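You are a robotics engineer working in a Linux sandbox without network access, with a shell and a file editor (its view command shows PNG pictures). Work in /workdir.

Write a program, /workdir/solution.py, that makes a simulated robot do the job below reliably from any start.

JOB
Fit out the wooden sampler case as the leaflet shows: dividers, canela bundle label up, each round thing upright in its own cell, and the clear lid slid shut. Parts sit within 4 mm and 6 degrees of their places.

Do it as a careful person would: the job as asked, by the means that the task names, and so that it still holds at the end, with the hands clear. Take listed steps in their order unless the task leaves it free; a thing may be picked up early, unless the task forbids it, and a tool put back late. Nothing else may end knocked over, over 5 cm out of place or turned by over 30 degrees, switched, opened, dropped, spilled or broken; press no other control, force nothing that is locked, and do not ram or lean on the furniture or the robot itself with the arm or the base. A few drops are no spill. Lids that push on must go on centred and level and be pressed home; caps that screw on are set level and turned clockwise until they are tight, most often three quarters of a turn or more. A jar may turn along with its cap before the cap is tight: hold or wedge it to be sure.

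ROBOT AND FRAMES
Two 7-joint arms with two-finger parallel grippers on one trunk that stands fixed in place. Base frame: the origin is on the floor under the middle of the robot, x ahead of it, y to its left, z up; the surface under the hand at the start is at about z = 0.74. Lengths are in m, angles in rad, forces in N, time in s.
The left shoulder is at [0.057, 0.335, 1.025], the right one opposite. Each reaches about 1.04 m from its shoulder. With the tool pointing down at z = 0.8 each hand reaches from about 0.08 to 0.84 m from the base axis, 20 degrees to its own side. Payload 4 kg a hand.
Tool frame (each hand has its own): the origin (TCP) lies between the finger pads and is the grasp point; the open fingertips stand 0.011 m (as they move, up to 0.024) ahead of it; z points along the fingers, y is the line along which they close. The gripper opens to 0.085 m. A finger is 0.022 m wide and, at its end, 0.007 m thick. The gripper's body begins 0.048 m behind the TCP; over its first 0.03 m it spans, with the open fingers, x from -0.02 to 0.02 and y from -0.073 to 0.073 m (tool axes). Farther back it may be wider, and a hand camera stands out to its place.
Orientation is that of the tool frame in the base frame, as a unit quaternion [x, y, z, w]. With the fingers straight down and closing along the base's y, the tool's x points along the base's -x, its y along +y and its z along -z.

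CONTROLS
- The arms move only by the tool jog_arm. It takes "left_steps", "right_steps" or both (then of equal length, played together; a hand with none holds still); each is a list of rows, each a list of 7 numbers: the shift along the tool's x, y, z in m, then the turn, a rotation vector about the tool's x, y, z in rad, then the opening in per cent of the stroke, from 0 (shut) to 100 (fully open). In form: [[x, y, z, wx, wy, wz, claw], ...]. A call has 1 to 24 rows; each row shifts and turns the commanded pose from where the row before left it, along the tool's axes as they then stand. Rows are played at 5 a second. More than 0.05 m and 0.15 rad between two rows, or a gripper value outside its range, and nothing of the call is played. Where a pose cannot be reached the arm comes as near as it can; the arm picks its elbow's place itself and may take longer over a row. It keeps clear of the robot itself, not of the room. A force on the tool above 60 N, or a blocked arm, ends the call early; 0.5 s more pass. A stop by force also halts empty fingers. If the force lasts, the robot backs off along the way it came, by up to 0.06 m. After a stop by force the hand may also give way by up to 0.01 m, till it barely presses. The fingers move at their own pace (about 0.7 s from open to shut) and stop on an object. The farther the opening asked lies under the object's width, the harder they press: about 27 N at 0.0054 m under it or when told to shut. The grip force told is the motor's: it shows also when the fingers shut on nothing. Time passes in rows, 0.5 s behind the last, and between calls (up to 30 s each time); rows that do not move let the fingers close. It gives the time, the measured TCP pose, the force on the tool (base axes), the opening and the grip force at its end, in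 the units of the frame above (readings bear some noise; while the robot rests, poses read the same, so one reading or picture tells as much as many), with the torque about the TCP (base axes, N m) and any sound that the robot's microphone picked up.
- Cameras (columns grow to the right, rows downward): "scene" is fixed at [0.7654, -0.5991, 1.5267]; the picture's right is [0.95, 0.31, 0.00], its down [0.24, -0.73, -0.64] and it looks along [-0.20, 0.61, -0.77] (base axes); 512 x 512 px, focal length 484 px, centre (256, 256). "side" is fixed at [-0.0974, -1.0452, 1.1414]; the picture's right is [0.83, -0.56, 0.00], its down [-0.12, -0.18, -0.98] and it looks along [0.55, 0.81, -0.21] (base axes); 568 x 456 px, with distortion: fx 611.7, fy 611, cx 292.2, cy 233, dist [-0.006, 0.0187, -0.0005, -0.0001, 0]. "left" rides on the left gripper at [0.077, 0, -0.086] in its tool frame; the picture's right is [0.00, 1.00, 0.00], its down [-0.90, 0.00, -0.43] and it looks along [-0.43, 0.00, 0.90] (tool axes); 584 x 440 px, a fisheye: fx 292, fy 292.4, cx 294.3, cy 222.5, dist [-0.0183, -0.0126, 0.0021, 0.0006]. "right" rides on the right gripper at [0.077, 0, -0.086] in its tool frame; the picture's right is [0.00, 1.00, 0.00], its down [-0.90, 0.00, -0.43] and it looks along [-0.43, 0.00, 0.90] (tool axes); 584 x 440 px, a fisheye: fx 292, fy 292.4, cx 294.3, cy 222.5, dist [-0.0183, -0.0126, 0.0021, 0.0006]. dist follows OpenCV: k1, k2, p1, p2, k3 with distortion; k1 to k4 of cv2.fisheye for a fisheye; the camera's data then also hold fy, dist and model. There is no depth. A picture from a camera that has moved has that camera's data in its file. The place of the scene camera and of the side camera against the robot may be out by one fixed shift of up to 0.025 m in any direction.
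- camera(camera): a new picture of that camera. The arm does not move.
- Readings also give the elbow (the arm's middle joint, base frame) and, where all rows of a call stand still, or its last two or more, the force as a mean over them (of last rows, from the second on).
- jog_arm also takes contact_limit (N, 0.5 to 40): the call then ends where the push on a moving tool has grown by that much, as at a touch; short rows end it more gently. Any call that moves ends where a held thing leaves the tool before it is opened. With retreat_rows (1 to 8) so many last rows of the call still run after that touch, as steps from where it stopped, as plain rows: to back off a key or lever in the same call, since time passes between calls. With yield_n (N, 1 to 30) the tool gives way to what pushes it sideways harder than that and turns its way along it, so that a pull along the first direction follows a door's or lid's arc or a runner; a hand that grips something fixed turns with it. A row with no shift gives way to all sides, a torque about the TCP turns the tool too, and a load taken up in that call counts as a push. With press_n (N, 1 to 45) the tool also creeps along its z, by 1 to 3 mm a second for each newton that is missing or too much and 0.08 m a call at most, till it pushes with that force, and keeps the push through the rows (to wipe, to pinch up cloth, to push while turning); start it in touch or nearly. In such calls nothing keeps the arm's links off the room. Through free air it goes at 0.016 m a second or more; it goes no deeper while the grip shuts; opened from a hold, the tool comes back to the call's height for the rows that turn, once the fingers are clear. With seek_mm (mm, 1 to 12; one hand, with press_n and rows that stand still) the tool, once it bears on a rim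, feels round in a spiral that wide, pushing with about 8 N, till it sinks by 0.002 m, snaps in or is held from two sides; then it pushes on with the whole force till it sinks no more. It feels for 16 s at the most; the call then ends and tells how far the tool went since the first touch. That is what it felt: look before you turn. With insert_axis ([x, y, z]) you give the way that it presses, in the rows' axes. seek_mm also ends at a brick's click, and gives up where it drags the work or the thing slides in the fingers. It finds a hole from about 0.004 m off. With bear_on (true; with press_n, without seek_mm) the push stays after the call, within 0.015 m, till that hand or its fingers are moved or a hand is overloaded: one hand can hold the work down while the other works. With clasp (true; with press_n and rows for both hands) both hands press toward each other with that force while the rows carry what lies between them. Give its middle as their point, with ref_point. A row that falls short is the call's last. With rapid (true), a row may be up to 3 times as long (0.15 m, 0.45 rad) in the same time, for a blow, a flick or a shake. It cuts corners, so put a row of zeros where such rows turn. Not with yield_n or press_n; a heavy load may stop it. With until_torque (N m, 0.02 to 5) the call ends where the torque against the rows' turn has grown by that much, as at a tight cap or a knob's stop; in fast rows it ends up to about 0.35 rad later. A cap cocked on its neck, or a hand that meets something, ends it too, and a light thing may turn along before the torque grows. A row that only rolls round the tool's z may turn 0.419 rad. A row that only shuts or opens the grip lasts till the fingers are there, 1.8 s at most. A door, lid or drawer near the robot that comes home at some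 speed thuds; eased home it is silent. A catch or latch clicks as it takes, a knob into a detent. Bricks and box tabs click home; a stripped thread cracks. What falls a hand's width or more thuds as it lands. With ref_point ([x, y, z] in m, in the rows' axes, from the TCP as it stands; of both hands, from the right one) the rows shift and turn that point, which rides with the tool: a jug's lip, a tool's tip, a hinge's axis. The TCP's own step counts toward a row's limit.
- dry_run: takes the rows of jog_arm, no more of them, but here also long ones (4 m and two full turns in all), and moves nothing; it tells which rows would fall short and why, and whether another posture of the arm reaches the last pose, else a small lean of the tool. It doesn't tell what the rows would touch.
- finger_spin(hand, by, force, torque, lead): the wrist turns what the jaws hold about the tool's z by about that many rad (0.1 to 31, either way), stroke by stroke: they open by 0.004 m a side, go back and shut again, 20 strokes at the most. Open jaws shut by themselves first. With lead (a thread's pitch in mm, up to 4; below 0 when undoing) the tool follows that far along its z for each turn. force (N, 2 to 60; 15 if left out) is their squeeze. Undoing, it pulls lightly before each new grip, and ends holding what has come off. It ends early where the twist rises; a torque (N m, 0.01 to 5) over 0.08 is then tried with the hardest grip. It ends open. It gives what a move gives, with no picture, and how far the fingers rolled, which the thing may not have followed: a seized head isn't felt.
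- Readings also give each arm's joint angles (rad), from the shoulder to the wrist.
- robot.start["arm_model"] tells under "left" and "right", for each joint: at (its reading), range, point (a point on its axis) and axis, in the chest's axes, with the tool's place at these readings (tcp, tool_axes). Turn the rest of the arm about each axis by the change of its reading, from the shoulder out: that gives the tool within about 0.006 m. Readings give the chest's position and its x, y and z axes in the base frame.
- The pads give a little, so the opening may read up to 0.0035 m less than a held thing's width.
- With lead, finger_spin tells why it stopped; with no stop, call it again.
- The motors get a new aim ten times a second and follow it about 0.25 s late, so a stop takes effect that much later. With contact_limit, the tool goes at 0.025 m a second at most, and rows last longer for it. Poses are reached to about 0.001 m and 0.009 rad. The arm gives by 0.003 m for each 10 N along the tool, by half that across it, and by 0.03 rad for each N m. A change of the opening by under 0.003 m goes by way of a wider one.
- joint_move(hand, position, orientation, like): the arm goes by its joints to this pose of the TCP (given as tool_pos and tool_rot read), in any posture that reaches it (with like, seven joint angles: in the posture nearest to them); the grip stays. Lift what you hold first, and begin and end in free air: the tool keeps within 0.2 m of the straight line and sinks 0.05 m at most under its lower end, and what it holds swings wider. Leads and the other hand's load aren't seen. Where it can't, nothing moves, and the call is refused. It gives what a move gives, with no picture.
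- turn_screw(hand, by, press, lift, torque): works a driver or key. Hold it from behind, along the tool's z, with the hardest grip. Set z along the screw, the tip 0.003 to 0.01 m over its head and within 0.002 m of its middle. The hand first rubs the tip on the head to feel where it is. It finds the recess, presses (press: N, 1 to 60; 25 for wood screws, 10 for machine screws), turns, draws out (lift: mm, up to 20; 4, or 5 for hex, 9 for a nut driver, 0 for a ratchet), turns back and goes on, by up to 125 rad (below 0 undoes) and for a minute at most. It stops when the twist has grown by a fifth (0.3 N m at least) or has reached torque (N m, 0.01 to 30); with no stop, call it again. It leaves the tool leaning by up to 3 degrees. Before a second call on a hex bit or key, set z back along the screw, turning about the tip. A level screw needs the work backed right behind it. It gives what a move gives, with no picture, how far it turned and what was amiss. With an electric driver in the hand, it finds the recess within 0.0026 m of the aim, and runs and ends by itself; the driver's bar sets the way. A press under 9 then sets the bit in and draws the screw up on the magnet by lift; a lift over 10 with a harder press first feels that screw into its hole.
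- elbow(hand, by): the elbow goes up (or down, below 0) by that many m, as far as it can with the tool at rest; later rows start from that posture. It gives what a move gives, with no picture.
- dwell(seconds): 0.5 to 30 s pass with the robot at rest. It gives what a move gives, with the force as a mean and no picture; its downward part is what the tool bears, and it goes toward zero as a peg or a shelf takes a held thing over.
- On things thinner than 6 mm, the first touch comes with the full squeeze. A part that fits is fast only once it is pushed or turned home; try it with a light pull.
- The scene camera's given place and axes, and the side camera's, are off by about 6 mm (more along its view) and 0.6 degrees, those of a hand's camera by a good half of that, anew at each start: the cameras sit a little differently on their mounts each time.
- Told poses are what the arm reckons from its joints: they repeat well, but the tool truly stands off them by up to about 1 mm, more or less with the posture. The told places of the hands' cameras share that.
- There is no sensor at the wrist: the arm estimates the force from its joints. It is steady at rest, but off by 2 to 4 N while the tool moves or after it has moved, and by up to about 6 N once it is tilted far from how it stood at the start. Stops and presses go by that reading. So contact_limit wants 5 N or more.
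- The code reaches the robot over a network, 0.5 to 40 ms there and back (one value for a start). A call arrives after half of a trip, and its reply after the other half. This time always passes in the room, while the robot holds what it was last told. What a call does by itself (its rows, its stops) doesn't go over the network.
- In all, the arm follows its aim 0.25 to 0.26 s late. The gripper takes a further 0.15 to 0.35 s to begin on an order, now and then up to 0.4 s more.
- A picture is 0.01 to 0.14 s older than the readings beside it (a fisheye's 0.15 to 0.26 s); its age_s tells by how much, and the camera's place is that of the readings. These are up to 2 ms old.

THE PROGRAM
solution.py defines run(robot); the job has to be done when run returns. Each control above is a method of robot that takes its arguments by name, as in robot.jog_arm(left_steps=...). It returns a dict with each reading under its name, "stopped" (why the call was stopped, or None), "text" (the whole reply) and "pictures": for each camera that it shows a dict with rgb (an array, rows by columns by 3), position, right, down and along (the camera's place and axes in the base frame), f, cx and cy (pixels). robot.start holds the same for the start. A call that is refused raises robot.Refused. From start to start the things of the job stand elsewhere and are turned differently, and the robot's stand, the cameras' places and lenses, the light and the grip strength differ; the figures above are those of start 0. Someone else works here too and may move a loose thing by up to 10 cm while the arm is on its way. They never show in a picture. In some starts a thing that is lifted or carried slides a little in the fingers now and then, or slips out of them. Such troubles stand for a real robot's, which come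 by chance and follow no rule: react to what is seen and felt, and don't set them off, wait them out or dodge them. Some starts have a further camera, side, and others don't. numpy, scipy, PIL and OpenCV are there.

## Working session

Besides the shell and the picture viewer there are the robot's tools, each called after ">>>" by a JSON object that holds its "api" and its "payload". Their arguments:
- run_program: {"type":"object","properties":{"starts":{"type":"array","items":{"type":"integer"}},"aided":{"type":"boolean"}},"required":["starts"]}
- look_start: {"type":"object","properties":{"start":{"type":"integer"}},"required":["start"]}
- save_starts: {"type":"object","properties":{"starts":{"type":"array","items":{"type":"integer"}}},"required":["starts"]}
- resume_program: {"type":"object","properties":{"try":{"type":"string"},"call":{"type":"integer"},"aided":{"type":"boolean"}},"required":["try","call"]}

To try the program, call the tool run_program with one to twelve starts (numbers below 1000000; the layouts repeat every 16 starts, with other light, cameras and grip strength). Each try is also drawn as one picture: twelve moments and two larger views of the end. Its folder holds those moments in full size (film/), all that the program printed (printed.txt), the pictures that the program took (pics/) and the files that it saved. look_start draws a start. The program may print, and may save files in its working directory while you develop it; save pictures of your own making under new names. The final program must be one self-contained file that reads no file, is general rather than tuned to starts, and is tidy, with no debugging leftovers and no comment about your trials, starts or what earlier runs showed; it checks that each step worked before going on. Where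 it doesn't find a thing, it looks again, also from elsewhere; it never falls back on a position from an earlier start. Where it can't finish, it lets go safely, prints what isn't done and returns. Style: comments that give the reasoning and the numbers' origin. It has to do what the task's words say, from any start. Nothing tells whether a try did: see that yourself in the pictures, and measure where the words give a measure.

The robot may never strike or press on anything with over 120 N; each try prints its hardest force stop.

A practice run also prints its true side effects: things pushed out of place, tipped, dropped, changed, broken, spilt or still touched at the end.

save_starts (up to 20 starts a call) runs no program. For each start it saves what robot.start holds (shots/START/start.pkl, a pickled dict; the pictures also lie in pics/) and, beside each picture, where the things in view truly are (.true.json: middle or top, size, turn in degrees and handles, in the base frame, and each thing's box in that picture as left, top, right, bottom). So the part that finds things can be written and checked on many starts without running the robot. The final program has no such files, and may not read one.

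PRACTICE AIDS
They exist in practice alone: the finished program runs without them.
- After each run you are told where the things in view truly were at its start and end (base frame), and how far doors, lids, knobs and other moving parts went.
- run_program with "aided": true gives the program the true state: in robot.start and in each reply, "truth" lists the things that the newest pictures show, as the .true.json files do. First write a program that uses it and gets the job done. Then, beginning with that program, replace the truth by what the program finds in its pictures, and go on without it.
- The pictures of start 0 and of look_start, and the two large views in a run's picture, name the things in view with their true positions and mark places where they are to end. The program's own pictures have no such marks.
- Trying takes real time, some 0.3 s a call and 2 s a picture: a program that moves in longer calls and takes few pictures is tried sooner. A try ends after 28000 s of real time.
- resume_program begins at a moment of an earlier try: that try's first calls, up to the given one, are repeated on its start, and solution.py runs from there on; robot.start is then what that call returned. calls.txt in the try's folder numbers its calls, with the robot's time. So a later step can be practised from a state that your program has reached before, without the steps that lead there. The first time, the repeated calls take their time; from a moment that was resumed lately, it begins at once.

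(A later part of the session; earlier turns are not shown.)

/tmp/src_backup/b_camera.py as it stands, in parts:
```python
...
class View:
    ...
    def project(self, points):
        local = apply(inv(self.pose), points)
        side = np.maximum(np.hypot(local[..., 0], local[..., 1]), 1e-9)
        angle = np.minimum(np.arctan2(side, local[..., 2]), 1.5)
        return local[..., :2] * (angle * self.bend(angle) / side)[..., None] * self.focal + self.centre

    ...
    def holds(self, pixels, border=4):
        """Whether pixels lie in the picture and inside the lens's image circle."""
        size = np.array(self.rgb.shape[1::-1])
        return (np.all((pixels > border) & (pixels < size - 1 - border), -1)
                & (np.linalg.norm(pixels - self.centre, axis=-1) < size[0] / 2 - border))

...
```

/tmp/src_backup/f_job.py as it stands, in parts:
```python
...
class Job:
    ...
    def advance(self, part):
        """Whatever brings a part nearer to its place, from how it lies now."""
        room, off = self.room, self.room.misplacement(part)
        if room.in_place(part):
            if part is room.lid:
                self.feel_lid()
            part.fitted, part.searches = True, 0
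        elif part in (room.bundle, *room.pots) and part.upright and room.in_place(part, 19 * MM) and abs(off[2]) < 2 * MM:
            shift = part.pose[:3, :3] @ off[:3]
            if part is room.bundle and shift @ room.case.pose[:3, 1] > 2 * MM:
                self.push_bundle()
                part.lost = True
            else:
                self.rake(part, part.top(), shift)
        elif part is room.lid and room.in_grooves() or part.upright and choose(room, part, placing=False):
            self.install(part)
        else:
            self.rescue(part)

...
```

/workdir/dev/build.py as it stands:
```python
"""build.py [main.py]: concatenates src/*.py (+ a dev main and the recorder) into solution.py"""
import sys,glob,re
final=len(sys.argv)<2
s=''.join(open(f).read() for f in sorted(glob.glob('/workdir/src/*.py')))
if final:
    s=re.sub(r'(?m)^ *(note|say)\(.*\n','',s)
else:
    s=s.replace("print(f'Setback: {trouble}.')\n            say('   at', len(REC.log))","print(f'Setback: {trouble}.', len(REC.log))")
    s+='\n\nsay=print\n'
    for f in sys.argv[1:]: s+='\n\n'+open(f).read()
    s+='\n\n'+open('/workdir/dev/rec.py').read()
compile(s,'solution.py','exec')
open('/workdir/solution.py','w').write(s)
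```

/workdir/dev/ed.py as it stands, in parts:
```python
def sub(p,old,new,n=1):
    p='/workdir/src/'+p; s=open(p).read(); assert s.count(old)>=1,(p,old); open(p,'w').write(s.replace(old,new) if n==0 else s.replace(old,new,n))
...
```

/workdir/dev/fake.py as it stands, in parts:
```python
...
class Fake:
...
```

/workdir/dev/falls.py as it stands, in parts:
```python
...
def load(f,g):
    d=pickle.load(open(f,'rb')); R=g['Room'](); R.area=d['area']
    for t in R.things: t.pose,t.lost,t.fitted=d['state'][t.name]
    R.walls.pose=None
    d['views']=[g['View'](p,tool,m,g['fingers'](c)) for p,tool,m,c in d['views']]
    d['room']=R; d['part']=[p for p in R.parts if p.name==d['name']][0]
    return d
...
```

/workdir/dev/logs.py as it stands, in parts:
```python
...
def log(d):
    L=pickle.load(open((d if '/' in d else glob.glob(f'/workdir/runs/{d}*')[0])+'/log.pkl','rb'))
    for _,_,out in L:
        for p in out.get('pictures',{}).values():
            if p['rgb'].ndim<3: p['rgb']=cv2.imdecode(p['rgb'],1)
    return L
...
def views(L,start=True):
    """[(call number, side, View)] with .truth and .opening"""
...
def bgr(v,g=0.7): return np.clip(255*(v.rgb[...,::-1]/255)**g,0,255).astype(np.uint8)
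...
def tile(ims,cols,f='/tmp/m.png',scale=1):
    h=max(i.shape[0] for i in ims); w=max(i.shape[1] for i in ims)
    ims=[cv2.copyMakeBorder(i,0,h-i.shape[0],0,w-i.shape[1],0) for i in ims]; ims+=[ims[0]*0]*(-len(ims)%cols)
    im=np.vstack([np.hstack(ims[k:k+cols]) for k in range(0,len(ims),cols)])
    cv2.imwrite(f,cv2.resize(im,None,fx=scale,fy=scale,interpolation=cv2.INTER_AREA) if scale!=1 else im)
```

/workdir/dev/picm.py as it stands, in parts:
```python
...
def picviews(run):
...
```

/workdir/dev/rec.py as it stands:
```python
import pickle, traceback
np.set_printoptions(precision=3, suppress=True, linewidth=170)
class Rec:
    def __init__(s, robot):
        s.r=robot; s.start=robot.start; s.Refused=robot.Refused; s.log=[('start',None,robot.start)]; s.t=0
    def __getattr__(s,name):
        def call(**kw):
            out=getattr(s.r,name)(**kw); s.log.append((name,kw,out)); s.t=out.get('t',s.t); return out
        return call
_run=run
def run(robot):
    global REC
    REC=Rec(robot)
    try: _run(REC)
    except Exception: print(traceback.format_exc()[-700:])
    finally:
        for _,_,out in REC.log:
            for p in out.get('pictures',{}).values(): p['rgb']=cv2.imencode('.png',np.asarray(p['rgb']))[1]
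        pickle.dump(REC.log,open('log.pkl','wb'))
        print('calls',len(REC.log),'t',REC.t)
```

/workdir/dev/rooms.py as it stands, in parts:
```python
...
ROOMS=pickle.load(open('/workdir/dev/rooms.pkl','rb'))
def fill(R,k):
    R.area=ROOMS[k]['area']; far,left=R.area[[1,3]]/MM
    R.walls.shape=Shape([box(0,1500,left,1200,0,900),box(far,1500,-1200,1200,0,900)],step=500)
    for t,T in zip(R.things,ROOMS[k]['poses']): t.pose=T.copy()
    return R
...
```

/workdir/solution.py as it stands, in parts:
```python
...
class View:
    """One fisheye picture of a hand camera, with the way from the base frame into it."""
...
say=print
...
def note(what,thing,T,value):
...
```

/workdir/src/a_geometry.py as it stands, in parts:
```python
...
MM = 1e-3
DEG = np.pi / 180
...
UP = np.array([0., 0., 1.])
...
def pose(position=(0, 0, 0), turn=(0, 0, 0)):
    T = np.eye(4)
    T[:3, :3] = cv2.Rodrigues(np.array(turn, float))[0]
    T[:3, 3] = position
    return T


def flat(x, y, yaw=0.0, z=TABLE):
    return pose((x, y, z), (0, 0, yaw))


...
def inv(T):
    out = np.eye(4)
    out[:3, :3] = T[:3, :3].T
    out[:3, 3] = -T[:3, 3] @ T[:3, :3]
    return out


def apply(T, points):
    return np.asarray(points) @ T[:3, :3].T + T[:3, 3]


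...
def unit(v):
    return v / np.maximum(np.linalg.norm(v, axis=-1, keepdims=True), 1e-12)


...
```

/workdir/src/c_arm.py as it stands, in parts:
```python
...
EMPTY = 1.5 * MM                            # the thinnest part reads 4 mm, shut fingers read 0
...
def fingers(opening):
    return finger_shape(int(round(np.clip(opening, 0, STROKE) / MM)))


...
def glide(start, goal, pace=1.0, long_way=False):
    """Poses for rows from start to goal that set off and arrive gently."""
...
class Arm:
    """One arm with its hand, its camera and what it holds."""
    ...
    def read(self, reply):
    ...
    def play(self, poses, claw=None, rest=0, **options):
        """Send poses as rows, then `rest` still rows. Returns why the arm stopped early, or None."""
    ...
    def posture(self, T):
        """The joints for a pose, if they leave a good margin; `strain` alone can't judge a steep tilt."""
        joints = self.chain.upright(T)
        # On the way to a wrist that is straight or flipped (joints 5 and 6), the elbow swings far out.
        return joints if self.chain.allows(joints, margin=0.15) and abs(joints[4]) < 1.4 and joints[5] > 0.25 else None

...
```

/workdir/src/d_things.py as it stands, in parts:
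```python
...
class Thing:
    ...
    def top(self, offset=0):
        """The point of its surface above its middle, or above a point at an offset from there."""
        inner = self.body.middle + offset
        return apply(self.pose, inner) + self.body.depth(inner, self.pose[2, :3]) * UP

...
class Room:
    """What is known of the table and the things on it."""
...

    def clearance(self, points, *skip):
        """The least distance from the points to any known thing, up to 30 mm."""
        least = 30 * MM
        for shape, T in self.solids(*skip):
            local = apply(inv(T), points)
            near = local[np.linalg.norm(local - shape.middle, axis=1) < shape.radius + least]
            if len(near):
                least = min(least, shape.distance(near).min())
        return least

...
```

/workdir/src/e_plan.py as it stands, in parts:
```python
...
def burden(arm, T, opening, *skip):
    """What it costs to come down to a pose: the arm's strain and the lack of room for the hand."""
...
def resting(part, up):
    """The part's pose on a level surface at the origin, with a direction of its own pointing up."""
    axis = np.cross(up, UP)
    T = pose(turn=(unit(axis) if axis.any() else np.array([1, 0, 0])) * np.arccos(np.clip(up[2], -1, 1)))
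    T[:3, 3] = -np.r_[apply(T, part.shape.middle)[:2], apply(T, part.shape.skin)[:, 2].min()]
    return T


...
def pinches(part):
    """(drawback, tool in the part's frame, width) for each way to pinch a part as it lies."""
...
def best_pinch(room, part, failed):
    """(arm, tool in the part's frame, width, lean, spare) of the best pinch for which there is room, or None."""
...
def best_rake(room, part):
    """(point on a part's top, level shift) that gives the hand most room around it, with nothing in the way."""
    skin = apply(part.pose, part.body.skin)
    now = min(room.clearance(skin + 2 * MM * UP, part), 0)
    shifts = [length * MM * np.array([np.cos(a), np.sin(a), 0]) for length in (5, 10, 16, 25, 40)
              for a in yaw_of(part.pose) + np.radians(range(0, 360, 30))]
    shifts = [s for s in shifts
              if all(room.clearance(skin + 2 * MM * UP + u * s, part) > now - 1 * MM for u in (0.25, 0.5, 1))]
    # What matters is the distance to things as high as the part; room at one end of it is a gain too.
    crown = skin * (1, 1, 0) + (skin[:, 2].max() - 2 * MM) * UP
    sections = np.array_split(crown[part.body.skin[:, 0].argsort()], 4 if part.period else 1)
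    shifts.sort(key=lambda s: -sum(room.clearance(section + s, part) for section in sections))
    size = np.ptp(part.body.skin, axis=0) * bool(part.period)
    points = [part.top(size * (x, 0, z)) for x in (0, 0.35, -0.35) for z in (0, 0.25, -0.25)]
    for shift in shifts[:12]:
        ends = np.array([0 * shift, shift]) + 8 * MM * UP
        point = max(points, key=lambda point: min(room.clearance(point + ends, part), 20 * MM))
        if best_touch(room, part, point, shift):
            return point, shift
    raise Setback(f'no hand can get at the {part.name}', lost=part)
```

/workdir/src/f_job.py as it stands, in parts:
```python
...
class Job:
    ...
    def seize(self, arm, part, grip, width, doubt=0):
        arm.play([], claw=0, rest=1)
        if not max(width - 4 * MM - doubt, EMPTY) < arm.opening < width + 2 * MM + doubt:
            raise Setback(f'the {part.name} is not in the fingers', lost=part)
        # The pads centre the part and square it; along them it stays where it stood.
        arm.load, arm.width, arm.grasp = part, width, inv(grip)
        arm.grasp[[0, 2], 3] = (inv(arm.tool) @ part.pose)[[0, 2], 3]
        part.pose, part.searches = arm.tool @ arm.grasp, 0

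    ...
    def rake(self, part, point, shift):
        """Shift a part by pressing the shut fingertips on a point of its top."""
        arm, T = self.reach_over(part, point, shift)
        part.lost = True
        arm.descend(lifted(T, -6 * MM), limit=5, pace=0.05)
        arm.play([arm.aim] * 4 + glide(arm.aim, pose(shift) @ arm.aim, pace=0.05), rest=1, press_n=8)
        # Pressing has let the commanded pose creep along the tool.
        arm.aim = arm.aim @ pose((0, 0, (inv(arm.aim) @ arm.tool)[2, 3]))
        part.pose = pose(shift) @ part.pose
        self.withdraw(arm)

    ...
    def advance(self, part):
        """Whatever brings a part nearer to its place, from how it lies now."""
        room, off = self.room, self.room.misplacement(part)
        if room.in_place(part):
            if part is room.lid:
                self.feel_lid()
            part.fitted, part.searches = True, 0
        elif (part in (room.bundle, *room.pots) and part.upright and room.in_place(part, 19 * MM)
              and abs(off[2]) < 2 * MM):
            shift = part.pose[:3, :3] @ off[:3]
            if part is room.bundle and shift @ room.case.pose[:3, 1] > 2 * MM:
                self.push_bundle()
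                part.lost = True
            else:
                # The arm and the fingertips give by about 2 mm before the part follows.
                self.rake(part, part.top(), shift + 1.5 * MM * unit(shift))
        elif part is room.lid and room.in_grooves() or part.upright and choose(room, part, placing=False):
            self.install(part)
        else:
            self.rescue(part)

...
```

```bash
cd /workdir/dev; sed -n 120,322p ../src/c_arm.py
```

```text
    length = max(np.linalg.norm(shift) / 0.045, np.hypot(spin, np.linalg.norm(lean)) / 0.135) / pace
    count = int(np.ceil(length + min(2, 3 * length))) or 1
    speed = np.minimum(np.minimum(np.arange(1, count + 1), np.arange(count, 0, -1)), 3)
    poses = []
    for u in np.cumsum(speed) / speed.sum():
        T = pose(turn=u * spin * UP) @ pose(turn=u * lean) @ start
        T[:3, 3] = start[:3, 3] + u * shift
        poses.append(T)
    return poses


class Arm:
    """One arm with its hand, its camera and what it holds."""

    def __init__(self, robot, side, room):
        self.robot, self.side, self.room = robot, side, room
        self.chain = Chain(robot.start, side)
        self.shoulder = self.chain.points[0, :2]
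        # Each arm waits beside its shoulder, out of the other's way; the left one has the wall next to it.
        self.berth = hand_pose((0.40, 0.38, 1.05) if side == 'left' else (0.36, -0.56, 1.05), 0)
        self.mount = np.zeros(6)        # how the camera sits off its told place
        self.load = None
        self.width = 0.0                # of the load, between the pads
        self.grasp = np.eye(4)          # the load in the tool frame
        self.bias = np.eye(4)           # how far off its true pose the load appears to the camera
        self.missed = []                # goals that it could not get to
        self.read(robot.start)
        self.aim = self.tool            # the commanded pose, which rows go on from
        self.claw = STROKE

    @property
    def other(self):
        return self.room.arms[self.room.arms.index(self) - 1]

    def read(self, reply):
        def reading(name):
            return np.array(reply[f'{self.side}_{name}'], float)

        quaternion = unit(reading('tool_rot'))
        angle = 2 * np.arccos(np.clip(quaternion[3], -1, 1))
        self.tool = pose(reading('tool_pos'), unit(quaternion[:3]) * angle)
        self.joints, self.opening = reading('joint angles'), float(reading('opening'))
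        if self.load:
            self.load.pose = self.tool @ self.grasp

    def play(self, poses, claw=None, rest=0, **options):
        """Send poses as rows, then `rest` still rows. Returns why the arm stopped early, or None."""
        self.claw = self.claw if claw is None else float(np.clip(claw, 0, STROKE))
        poses = list(poses)
        poses += [poses[-1] if poses else self.aim] * rest
        for first in range(0, len(poses), 24):
            rows = []
            for T in poses[first:first + 24]:
                rows.append([*np.round(twist_of(inv(self.aim) @ T), 7).tolist(), 100 * self.claw / STROKE])
                self.aim = T
            reply = self.robot.jog_arm(**{f'{self.side}_steps': rows}, **options)
            self.read(reply)
            stop = reply['stopped']
            if stop:
                self.aim = self.tool
            if self.load and (self.opening < EMPTY or 'left the tool' in (stop or '')):
                part, self.load = self.load, None
                raise Setback(f'the {part.name} has slipped out', lost=part)
            if stop:
                return stop
        return None

    def run(self, poses, claw=None, rest=0, **options):
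        stop = self.play(poses, claw, rest, **options)
        if stop:
            raise Setback(f'the {self.side} arm stopped: {stop}')

    def move(self, goal, claw=None, rest=0, pace=1.0):
        self.run(glide(self.aim, goal, pace), claw, rest)

    def grip(self, claw):
        self.run([], claw, rest=1)

    def look(self):
        """A picture, placed by the arm's own reading, which all moves refer to as well."""
        picture = self.robot.camera(camera=self.side)['pictures'][self.side]
        return View(picture, self.tool, self.mount, fingers(self.opening + 1 * MM))

    def lack(self, goal):
        """Shift and turn, in base axes, from the measured pose to the goal."""
        return np.r_[goal[:3, 3] - self.tool[:3, 3], turn_of(goal @ inv(self.tool))]

    def onward(self, change):
        """The commanded pose, shifted and turned in base axes."""
        T = pose(turn=change[3:]) @ self.aim
        T[:3, 3] = self.aim[:3, 3] + change[:3]
        return T

    def settle(self, goal, pace=0.3):
        """Come as close to a goal as the arm's steps allow, going by the reading."""
        for _ in range(4):
            lack = self.lack(goal)
            lack[np.abs(lack) < 0.62 * STEP] = 0
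            if not lack.any():
                break
            self.move(self.onward(lack), rest=2, pace=pace)

    def rise(self, height, pace=0.3, rest=0):
        self.move(lifted(self.aim, height), rest=rest, pace=pace)

    def press(self, shift, limit=7, pace=0.1):
        """Shift slowly and end at a touch of so many N. Returns how far (m) the tool stayed short."""
        end = self.tool[:3, 3] + shift
        stop = self.play(glide(self.aim, pose(shift) @ self.aim, pace), rest=1, contact_limit=limit)
        return max((end - self.tool[:3, 3]) @ unit(shift), 0.1 * MM) if stop else 0.0

    def descend(self, goal, limit=7, pace=0.1):
        """Press straight down to the goal's height."""
        return self.press(self.lack(goal)[2] * UP, limit, pace)

    def strain(self, T):
        """What a pose asks of the arm: near 0 if easy, infinite if it can't be taken."""
        # The wrist joint is 0.31 m behind the TCP; the elbow lets it be 0.255 to 0.735 m from the shoulder.
        wrist = T[:3, 3] - 0.31 * T[:3, 2] - self.chain.points[1]
        reach = np.linalg.norm(wrist)
        twist = abs(wrap(azimuth_of(T) - np.arctan2(wrist[1], wrist[0])))
        if not 0.28 < reach < 0.722 or twist > 150 * DEG:
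            return np.inf
        misses = sum(np.linalg.norm((T - goal)[:2, 3]) < 0.03 and np.abs((T - goal)[:3, :3]).max() < 0.15
                     for goal in self.missed)
        return 20 * max(0, reach - 0.66, 0.32 - reach) + 0.5 * reach + 0.05 * twist ** 2 + 4 * misses

    def posture(self, T):
        """The joints for a pose, if they leave a good margin; `strain` alone can't judge a steep tilt."""
        joints = self.chain.upright(T)
        # On the way to a wrist that is straight or flipped (joints 5 and 6), the elbow swings far out.
        return joints if self.chain.allows(joints, margin=0.15) and abs(joints[4]) < 1.4 and joints[5] > 0.25 else None

    def points(self, T, opening):
        """Points on the hand and its load when the tool stands at T."""
        parts = [fingers(opening).skin, WRIST.skin]
        if self.load:
            parts.append(apply(self.grasp, self.load.shape.skin))
        return apply(T, np.concatenate(parts))

    def links(self, joints):
        """Points along forearm and wrist, for keeping the arms apart."""
        T, points, _ = self.chain.forward(joints)
        return np.r_[np.linspace(points[3], points[5], 6), np.linspace(points[5], T[:3, 3], 6),
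                     [apply(T, (0.06, 0, -0.11))]]

    def passable(self, poses, opening):
        """Whether the joints can follow the poses and nothing stands in the way."""
        others, joints = self.other.links(self.other.joints), self.joints
        # The elbow is about 0.07 m thick, and the left one works close to the room's wall.
        elbow_limit = max(self.room.area[3] - 0.085, self.links(joints)[0, 1] + 0.005)
        # An end that is close to something must not bar the way to or from it.
        ends = [self.room.clearance(self.points(T, opening), self.load) for T in [self.aim, *poses[-1:]]]
        margin = min(8 * MM, min(ends[0], max(ends[-1], 2 * MM)) - 1.5 * MM)
        for T in poses:
            joints = self.chain.solve(T, joints)
            if not self.chain.allows(joints, margin=0.02):
                return False
            links = self.links(joints)
            if np.linalg.norm(links[:, None] - others, axis=2).min() < 0.16 or links[0, 1] > elbow_limit:
                return False
            if self.room.clearance(self.points(T, opening), self.load) < margin:
                return False
        return True

    def above(self, T, height):
        """T, raised until all of hand and load are at least so high over the table."""
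        lowest = self.points(T, 0)[:, 2].min()
        return lifted(T, max(0, TABLE + height - lowest))

    def route(self, goal, opening):
        """Poses for rows that lead to a goal over the top of things, or None. The case, the tallest, is 56 mm high."""
        start, end = self.above(self.aim, 0.075), self.above(goal, 0.075)
        routes = [[start, end]]
        # Else turn the hand in one place, where there is room for the camera to swing.
        for hub in (end[:3, 3], start[:3, 3], (0.48, 0.5 * self.shoulder[1], max(start[2, 3], end[2, 3]))):
            routes.append([start, *(pose(hub - T[:3, 3]) @ T for T in (start, end)), end])
        for route, long_way in itertools.product(routes, (False, True)):
            poses = []
            for a, b in zip([self.aim] + route, route + [goal]):
                if not np.allclose(a, b, atol=1e-4):
                    poses += glide(a, b, long_way=long_way and abs(wrap(azimuth_of(a) - azimuth_of(b))) > 0.05)
            if self.passable(poses, opening):
                return poses
        return None

    def travel(self, goal, claw=None):
        """Go to a goal in free air."""
        opening = max(self.opening, self.claw if claw is None else claw)
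        poses = self.route(goal, opening)
        if poses is None:
            self.straighten()
            poses = self.route(goal, opening)
        if poses is None:
            self.missed.append(goal)
            raise Setback(f'no free way for the {self.side} arm')
        self.run(poses, claw, rest=2)
        if np.any(np.abs(self.lack(goal)) > 8 * STEP):
            self.aim = self.tool
            self.missed.append(goal)
            raise Setback(f'the {self.side} arm fell short')
        # After a stop the commanded pose is known only to a step; readings in free air mend that.
        self.aim = self.onward(-0.3 * self.lack(self.aim))
```

```bash
cd /workdir/dev; cat > /tmp/e.py <<'E'
import sys; sys.path.insert(0,'/workdir/dev')
from ed import *
sub('f_job.py','''            else:
                # The arm and the fingertips give by about 2 mm before the part follows.
                self.rake(part, part.top(), shift + 1.5 * MM * unit(shift))
''','''            else:
                self.rake(part, part.top(), shift)
''')
sub('f_job.py','''        arm.play([arm.aim] * 4 + glide(arm.aim, pose(shift) @ arm.aim, pace=0.05), rest=1, press_n=8)
''','''        # The arm and the fingers give by nearly 2 mm before the part follows.
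        end = pose(shift + 1.5 * MM * unit(shift)) @ arm.aim
        arm.play([arm.aim] * 4 + glide(arm.aim, end, pace=0.05), rest=1, press_n=8)
''')
sub('f_job.py','''        if not max(width - 4 * MM - doubt, EMPTY) < arm.opening''','''        # The pads give by up to 3.5 mm, and a part is not equally wide everywhere.
        if not max(width - 6 * MM - doubt, EMPTY) < arm.opening''')
sub('d_things.py','''    def clearance(self, points, *skip):
        """The least distance from the points to any known thing, up to 30 mm."""
        least = 30 * MM
''','''    def clearance(self, points, *skip, up_to=30 * MM):
        """The least distance from the points to any known thing."""
        least = up_to
''')
sub('e_plan.py','''    # What matters is the distance to things as high as the part; room at one end of it is a gain too.
''','''    # What matters is the distance to things as high as the part, up to the gripper's half width of 73 mm;
    # room at one end of the part is a gain too.
''')
sub('e_plan.py','''room.clearance(section + s, part) for section in sections''','''room.clearance(section + s, part, up_to=73 * MM) for section in sections''')
E
python3 /tmp/e.py; cat > t_rake.py <<'E'
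from rooms import *
from fake import Fake
import time
def setup(k,done):
    R=fill(Room(),k); f=Fake(ROOMS[k]['start'],G); R.arms=[Arm(f,s,R) for s in('right','left')]
    for p in R.parts[:done]: p.pose=R.case.pose@p.place
    return R
def go(R,p,roll=False,n=8):
    out=[]
    for i in range(n):
        t=time.time(); w=best_pinch(R,p,[])
        c=np.round(apply(inv(R.case.pose),p.centre)[:2]*1e3).astype(int)
        if w: out.append('%s PINCH w%.0f lean %.0f spare %.0f'%(c,w[2]*1e3,w[3]/DEG,w[4]*1e3)); break
        try: pt,s=best_rake(R,p)
        except Setback as e: out.append(str(e)); break
        if roll: a=p.pose[:3,2]; s=s*.5+a*(s@a)*.5
        p.pose=pose(s)@p.pose; out.append('%s %.0fs'%(c,time.time()-t))
    print(' '.join(out),flush=True)
def lie(R,p,x,y,yaw,z):
    T=resting(p,np.array([0,1.,0])); p.pose=R.case.pose@pose((x*MM,y*MM,z*MM),yaw*DEG*UP)@T
if sys.argv[1]=='a':
    for x,y in((-147,33),(-120,-7)):
        R=setup(5,3); p=R.dividers[2]; lie(R,p,x,y,90,0); go(R,p)
    R=setup(9,3); p=R.dividers[2]; lie(R,p,-120,0,90,0); go(R,p)
    R=setup(3,1); p=R.dividers[0]; lie(R,p,0,0,0,6); go(R,p)
    R=setup(3,3); p=R.dividers[2]; lie(R,p,0,8,0,6); go(R,p)
    R=setup(3,3); p=R.dividers[2]; lie(R,p,0,-55,0,6); go(R,p)
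else:
    for k,i,x,y,yaw in((0,3,-59,-47,0),(0,3,-62,-55,0),(0,3,-70,-50,90),(5,5,70,-50,0),(5,5,70,-50,90),(5,0,-70,5,0),(5,2,70,5,90),(9,4,0,-50,90)):
        R=setup(k,5+i); p=R.pots[i]; lie(R,p,x,y,yaw,6); go(R,p,True)
E
(python3 t_rake.py a > /tmp/p1.txt 2>&1 &) ; timeout 500 python3 t_rake.py b > /tmp/p2.txt 2>&1; cat /tmp/p1.txt /tmp/p2.txt
```

```text
[-147   33] 1s [-187   33] PINCH w24 lean 0 spare 16
[-120   -7] 1s [-155   13] PINCH w24 lean 0 spare 8
[-120    0] 1s [-160    0] PINCH w24 lean 0 spare 16
[0 0] PINCH w24 lean 0 spare 16
[0 8] 1s [5 8] 2s [10  8] 1s [15  8] 1s [20  8] 1s [25  8] 1s [30  8] 1s [35  8] 1s
[  0 -55] 1s [  5 -55] 1s [ 10 -55] 1s [ 15 -55] 1s [ 20 -55] 1s [ 25 -55] 1s [ 30 -55] 2s [ 35 -55] 2s
[-59 -47] PINCH w37 lean -12 spare 4
[-62 -55] 15s [-60 -46] PINCH w37 lean -12 spare 4
[-70 -50] 14s [-61 -48] 14s [-61 -45] 14s [-61 -43] 15s [-64 -45] 14s [-64 -42] 14s [-64 -45] 14s [-64 -42] 15s
[ 70 -50] 13s [ 67 -41] 14s [ 65 -41] 15s [ 62 -41] 14s [ 60 -41] 14s [ 62 -41] 15s [ 60 -41] 14s [ 62 -41] 15s
[ 70 -50] 14s [ 61 -47] 14s [ 61 -45] 14s [ 61 -43] 15s [ 57 -41] PINCH w37 lean 0 spare 4
[-70   5] PINCH w33 lean 0 spare 16
[70  5] PINCH w38 lean 0 spare 8
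[  0 -50] PINCH w30 lean 0 spare 16
```

```bash
cd /workdir/dev; sed -n 1,28p ../src/c_arm.py; cat > /tmp/t.py <<'E'
import sys; sys.argv=['x','none']
src=open('/workdir/dev/t_rake.py').read().split("if sys.argv[1]")[0]
sys.path.insert(0,'/workdir/dev'); exec(src)
R=setup(3,3); p=R.dividers[2]; lie(R,p,0,8,0,6); print(inv(R.case.pose)@p.pose)
for drawback,grip,width in sorted(pinches(p),key=lambda x:x[0])[:14]:
    T=p.pose@grip
    print('%.1f w%.0f'%(drawback,width*1e3),grip[:3,2].round(2),[round(R.clearance(np.concatenate([apply(T@pose((0,0,-b)),fingers(width+s*MM).skin) for b in(0,.02,.04)]))*1e3,1) for s in(16,8,4)],[round(burden(a,T,width+4*MM,p),1) for a in R.arms],[a.posture(T) is not None for a in R.arms])
E
python3 /tmp/t.py
```

```text
# ---------------------------------------------------------------- the hand

STROKE = 85 * MM
EMPTY = 1.5 * MM                            # the thinnest part reads 4 mm, shut fingers read 0
STEP = np.repeat([1 * MM, 0.5 * DEG], 3)    # the arm follows its aim in steps of this size, in base axes


def fingertip(opening):
    """How far the tips stand ahead of the TCP: they swing on 57.5 mm links, 11 mm open to 24 mm shut."""
    return np.sqrt((57.5 * MM) ** 2 - (37 * MM - (STROKE - opening) / 2) ** 2) - 33 * MM


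@functools.lru_cache(None)
def finger_shape(opening_mm):
    """Pads, finger backs and linkage: sizes from the task and from side views of the gripper."""
    inner, tip = opening_mm / 2, fingertip(opening_mm * MM) / MM
    prisms = [box(-31, 31, -40, 40, -100, -66), box(-20, 20, -inner - 8, inner + 8, -70, -58)]
    for s in (-1, 1):
        prisms += [box(-11, 11, s * inner, s * (inner + 7.5), tip - 38, tip),
                   box(-7.5, 7.5, s * inner, s * (inner + 13.5), tip - 38, tip - 6.5),
                   box(-20, 20, s * inner, s * (inner + 16), -70, tip - 38),
                   box(-20, 20, s * (0.6 * inner + 1), s * (inner + 16), -70, tip - 50),
                   box(-15, 15, s * inner, s * max(inner + 32, 50), -95, tip - 44)]
    return Shape(prisms, step=5)


[[ 1.     0.    -0.     0.   ]
 [ 0.     0.    -1.     0.02 ]
 [ 0.     1.     0.     0.008]
 [ 0.     0.     0.     1.   ]]
10.3 w24 [ 0. -1.  0.] [np.float64(-1.8), np.float64(-1.7), np.float64(-1.1)] [inf, inf] [True, True]
10.3 w24 [ 0. -1.  0.] [np.float64(-1.8), np.float64(-1.7), np.float64(-1.1)] [inf, inf] [True, True]
10.3 w24 [ 0. -1.  0.] [np.float64(-1.8), np.float64(-1.7), np.float64(-1.1)] [inf, inf] [True, True]
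10.3 w24 [ 0. -1.  0.] [np.float64(-1.8), np.float64(-1.7), np.float64(-1.1)] [inf, inf] [True, True]
10.8 w24 [ 0. -1.  0.] [np.float64(-1.8), np.float64(-1.7), np.float64(-1.1)] [inf, inf] [True, True]
10.8 w24 [ 0. -1.  0.] [np.float64(-1.8), np.float64(-1.7), np.float64(-1.1)] [inf, inf] [True, True]
```

```bash
cd /workdir/dev; python3 - <<'E'
from logs import *
L=log('034_start236'); V=views(L)
# rectify the leaflet's plane from the views that see it best
T=flat(0.834,0.013,0,z=0.873)
lean=np.arctan2(196,270)
u=np.linspace(.215,-.215,1075); v=np.linspace(.16,-.16,800)
U,W=np.meshgrid(u,v); P=np.stack([0.834+W*np.sin(lean),0.013+U,0.873+W*np.cos(lean)],-1)
best=np.zeros(U.shape); im=np.zeros(U.shape+(3,),np.uint8)
n=np.array([-np.cos(lean),0,np.sin(lean)])
sc=[]
for x in V[:16]:
    px=x.project(P); ok=x.holds(px)&(px[...,1]<250); d=x.eye-P; r=np.linalg.norm(d,axis=-1)
    sc.append(((ok*(d@n)/r).mean(),x.n,x))
sc.sort(key=lambda s:-s[0]); print([(round(s[0],2),s[1]) for s in sc[:4]])
x=sc[0][2]; px=x.project(P).astype(np.float32)
cv2.imwrite('/tmp/m.png',cv2.remap(bgr(x,1),px[...,0],px[...,1],cv2.INTER_CUBIC))
E
```

```text
[(np.float64(0.29), 7), (np.float64(0.19), 12), (np.float64(0.15), 23), (np.float64(0.07), 38)]
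```

View /tmp/m.png

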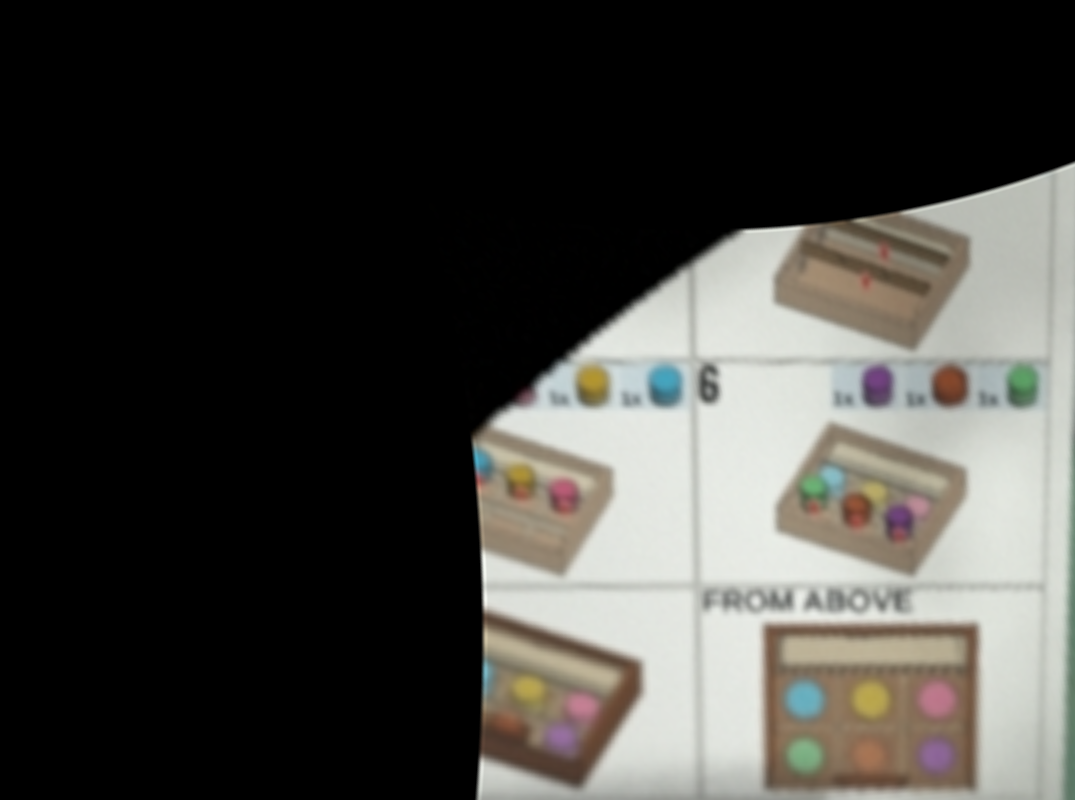

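```bash
cd /workdir/dev; cat > /tmp/t.py <<'E'
import sys; sys.path.insert(0,'/workdir/dev')
from picm import *
ROOMS=pickle.load(open('/workdir/dev/rooms.pkl','rb'))
lean=np.arctan2(196,270); ims=[]
for k in range(16):
    run='03%d_start%d'%(1+k//8,208+k); P,m=picviews(run); T=ROOMS[k]['poses'][1]
    U,W=np.meshgrid(np.linspace(.05,.225,210),np.linspace(.2,-.01,250)); X=apply(T,np.stack([U,W*np.sin(lean),W*np.cos(lean)],-1))
    n=T[:3,:3]@np.array([0,-np.cos(lean),np.sin(lean)]); sc=[]
    for i,s,p,tool in P:
        v=View.__new__(View); v.tool=tool; v.mount=np.zeros(6); v.focal=np.array([p['f'],p['fy']]); v.centre=np.array([p['cx'],p['cy']]); v.dist=p['dist']; v.rgb=p['rgb']
        Y=X[::10,::10]; px=v.project(Y); d=v.eye-Y; sc.append(((v.holds(px)*(px[...,1]<240)*(d@n)/np.linalg.norm(d,axis=-1)).mean(),i,v))
    v=max(sc,key=lambda s:s[0])[2]; px=v.project(X).astype(np.float32)
    ims.append(cv2.remap(np.ascontiguousarray(v.rgb[...,::-1]),px[...,0],px[...,1],cv2.INTER_LINEAR))
tile(ims,6)
E
python3 /tmp/t.py; python3 build.py; python3 /tmp/lint.py; grep -c "note(\|say(\|truth" /workdir/solution.py
```

```text
undefined set()
2439 lines; >120: 0 >130: 0
0
```

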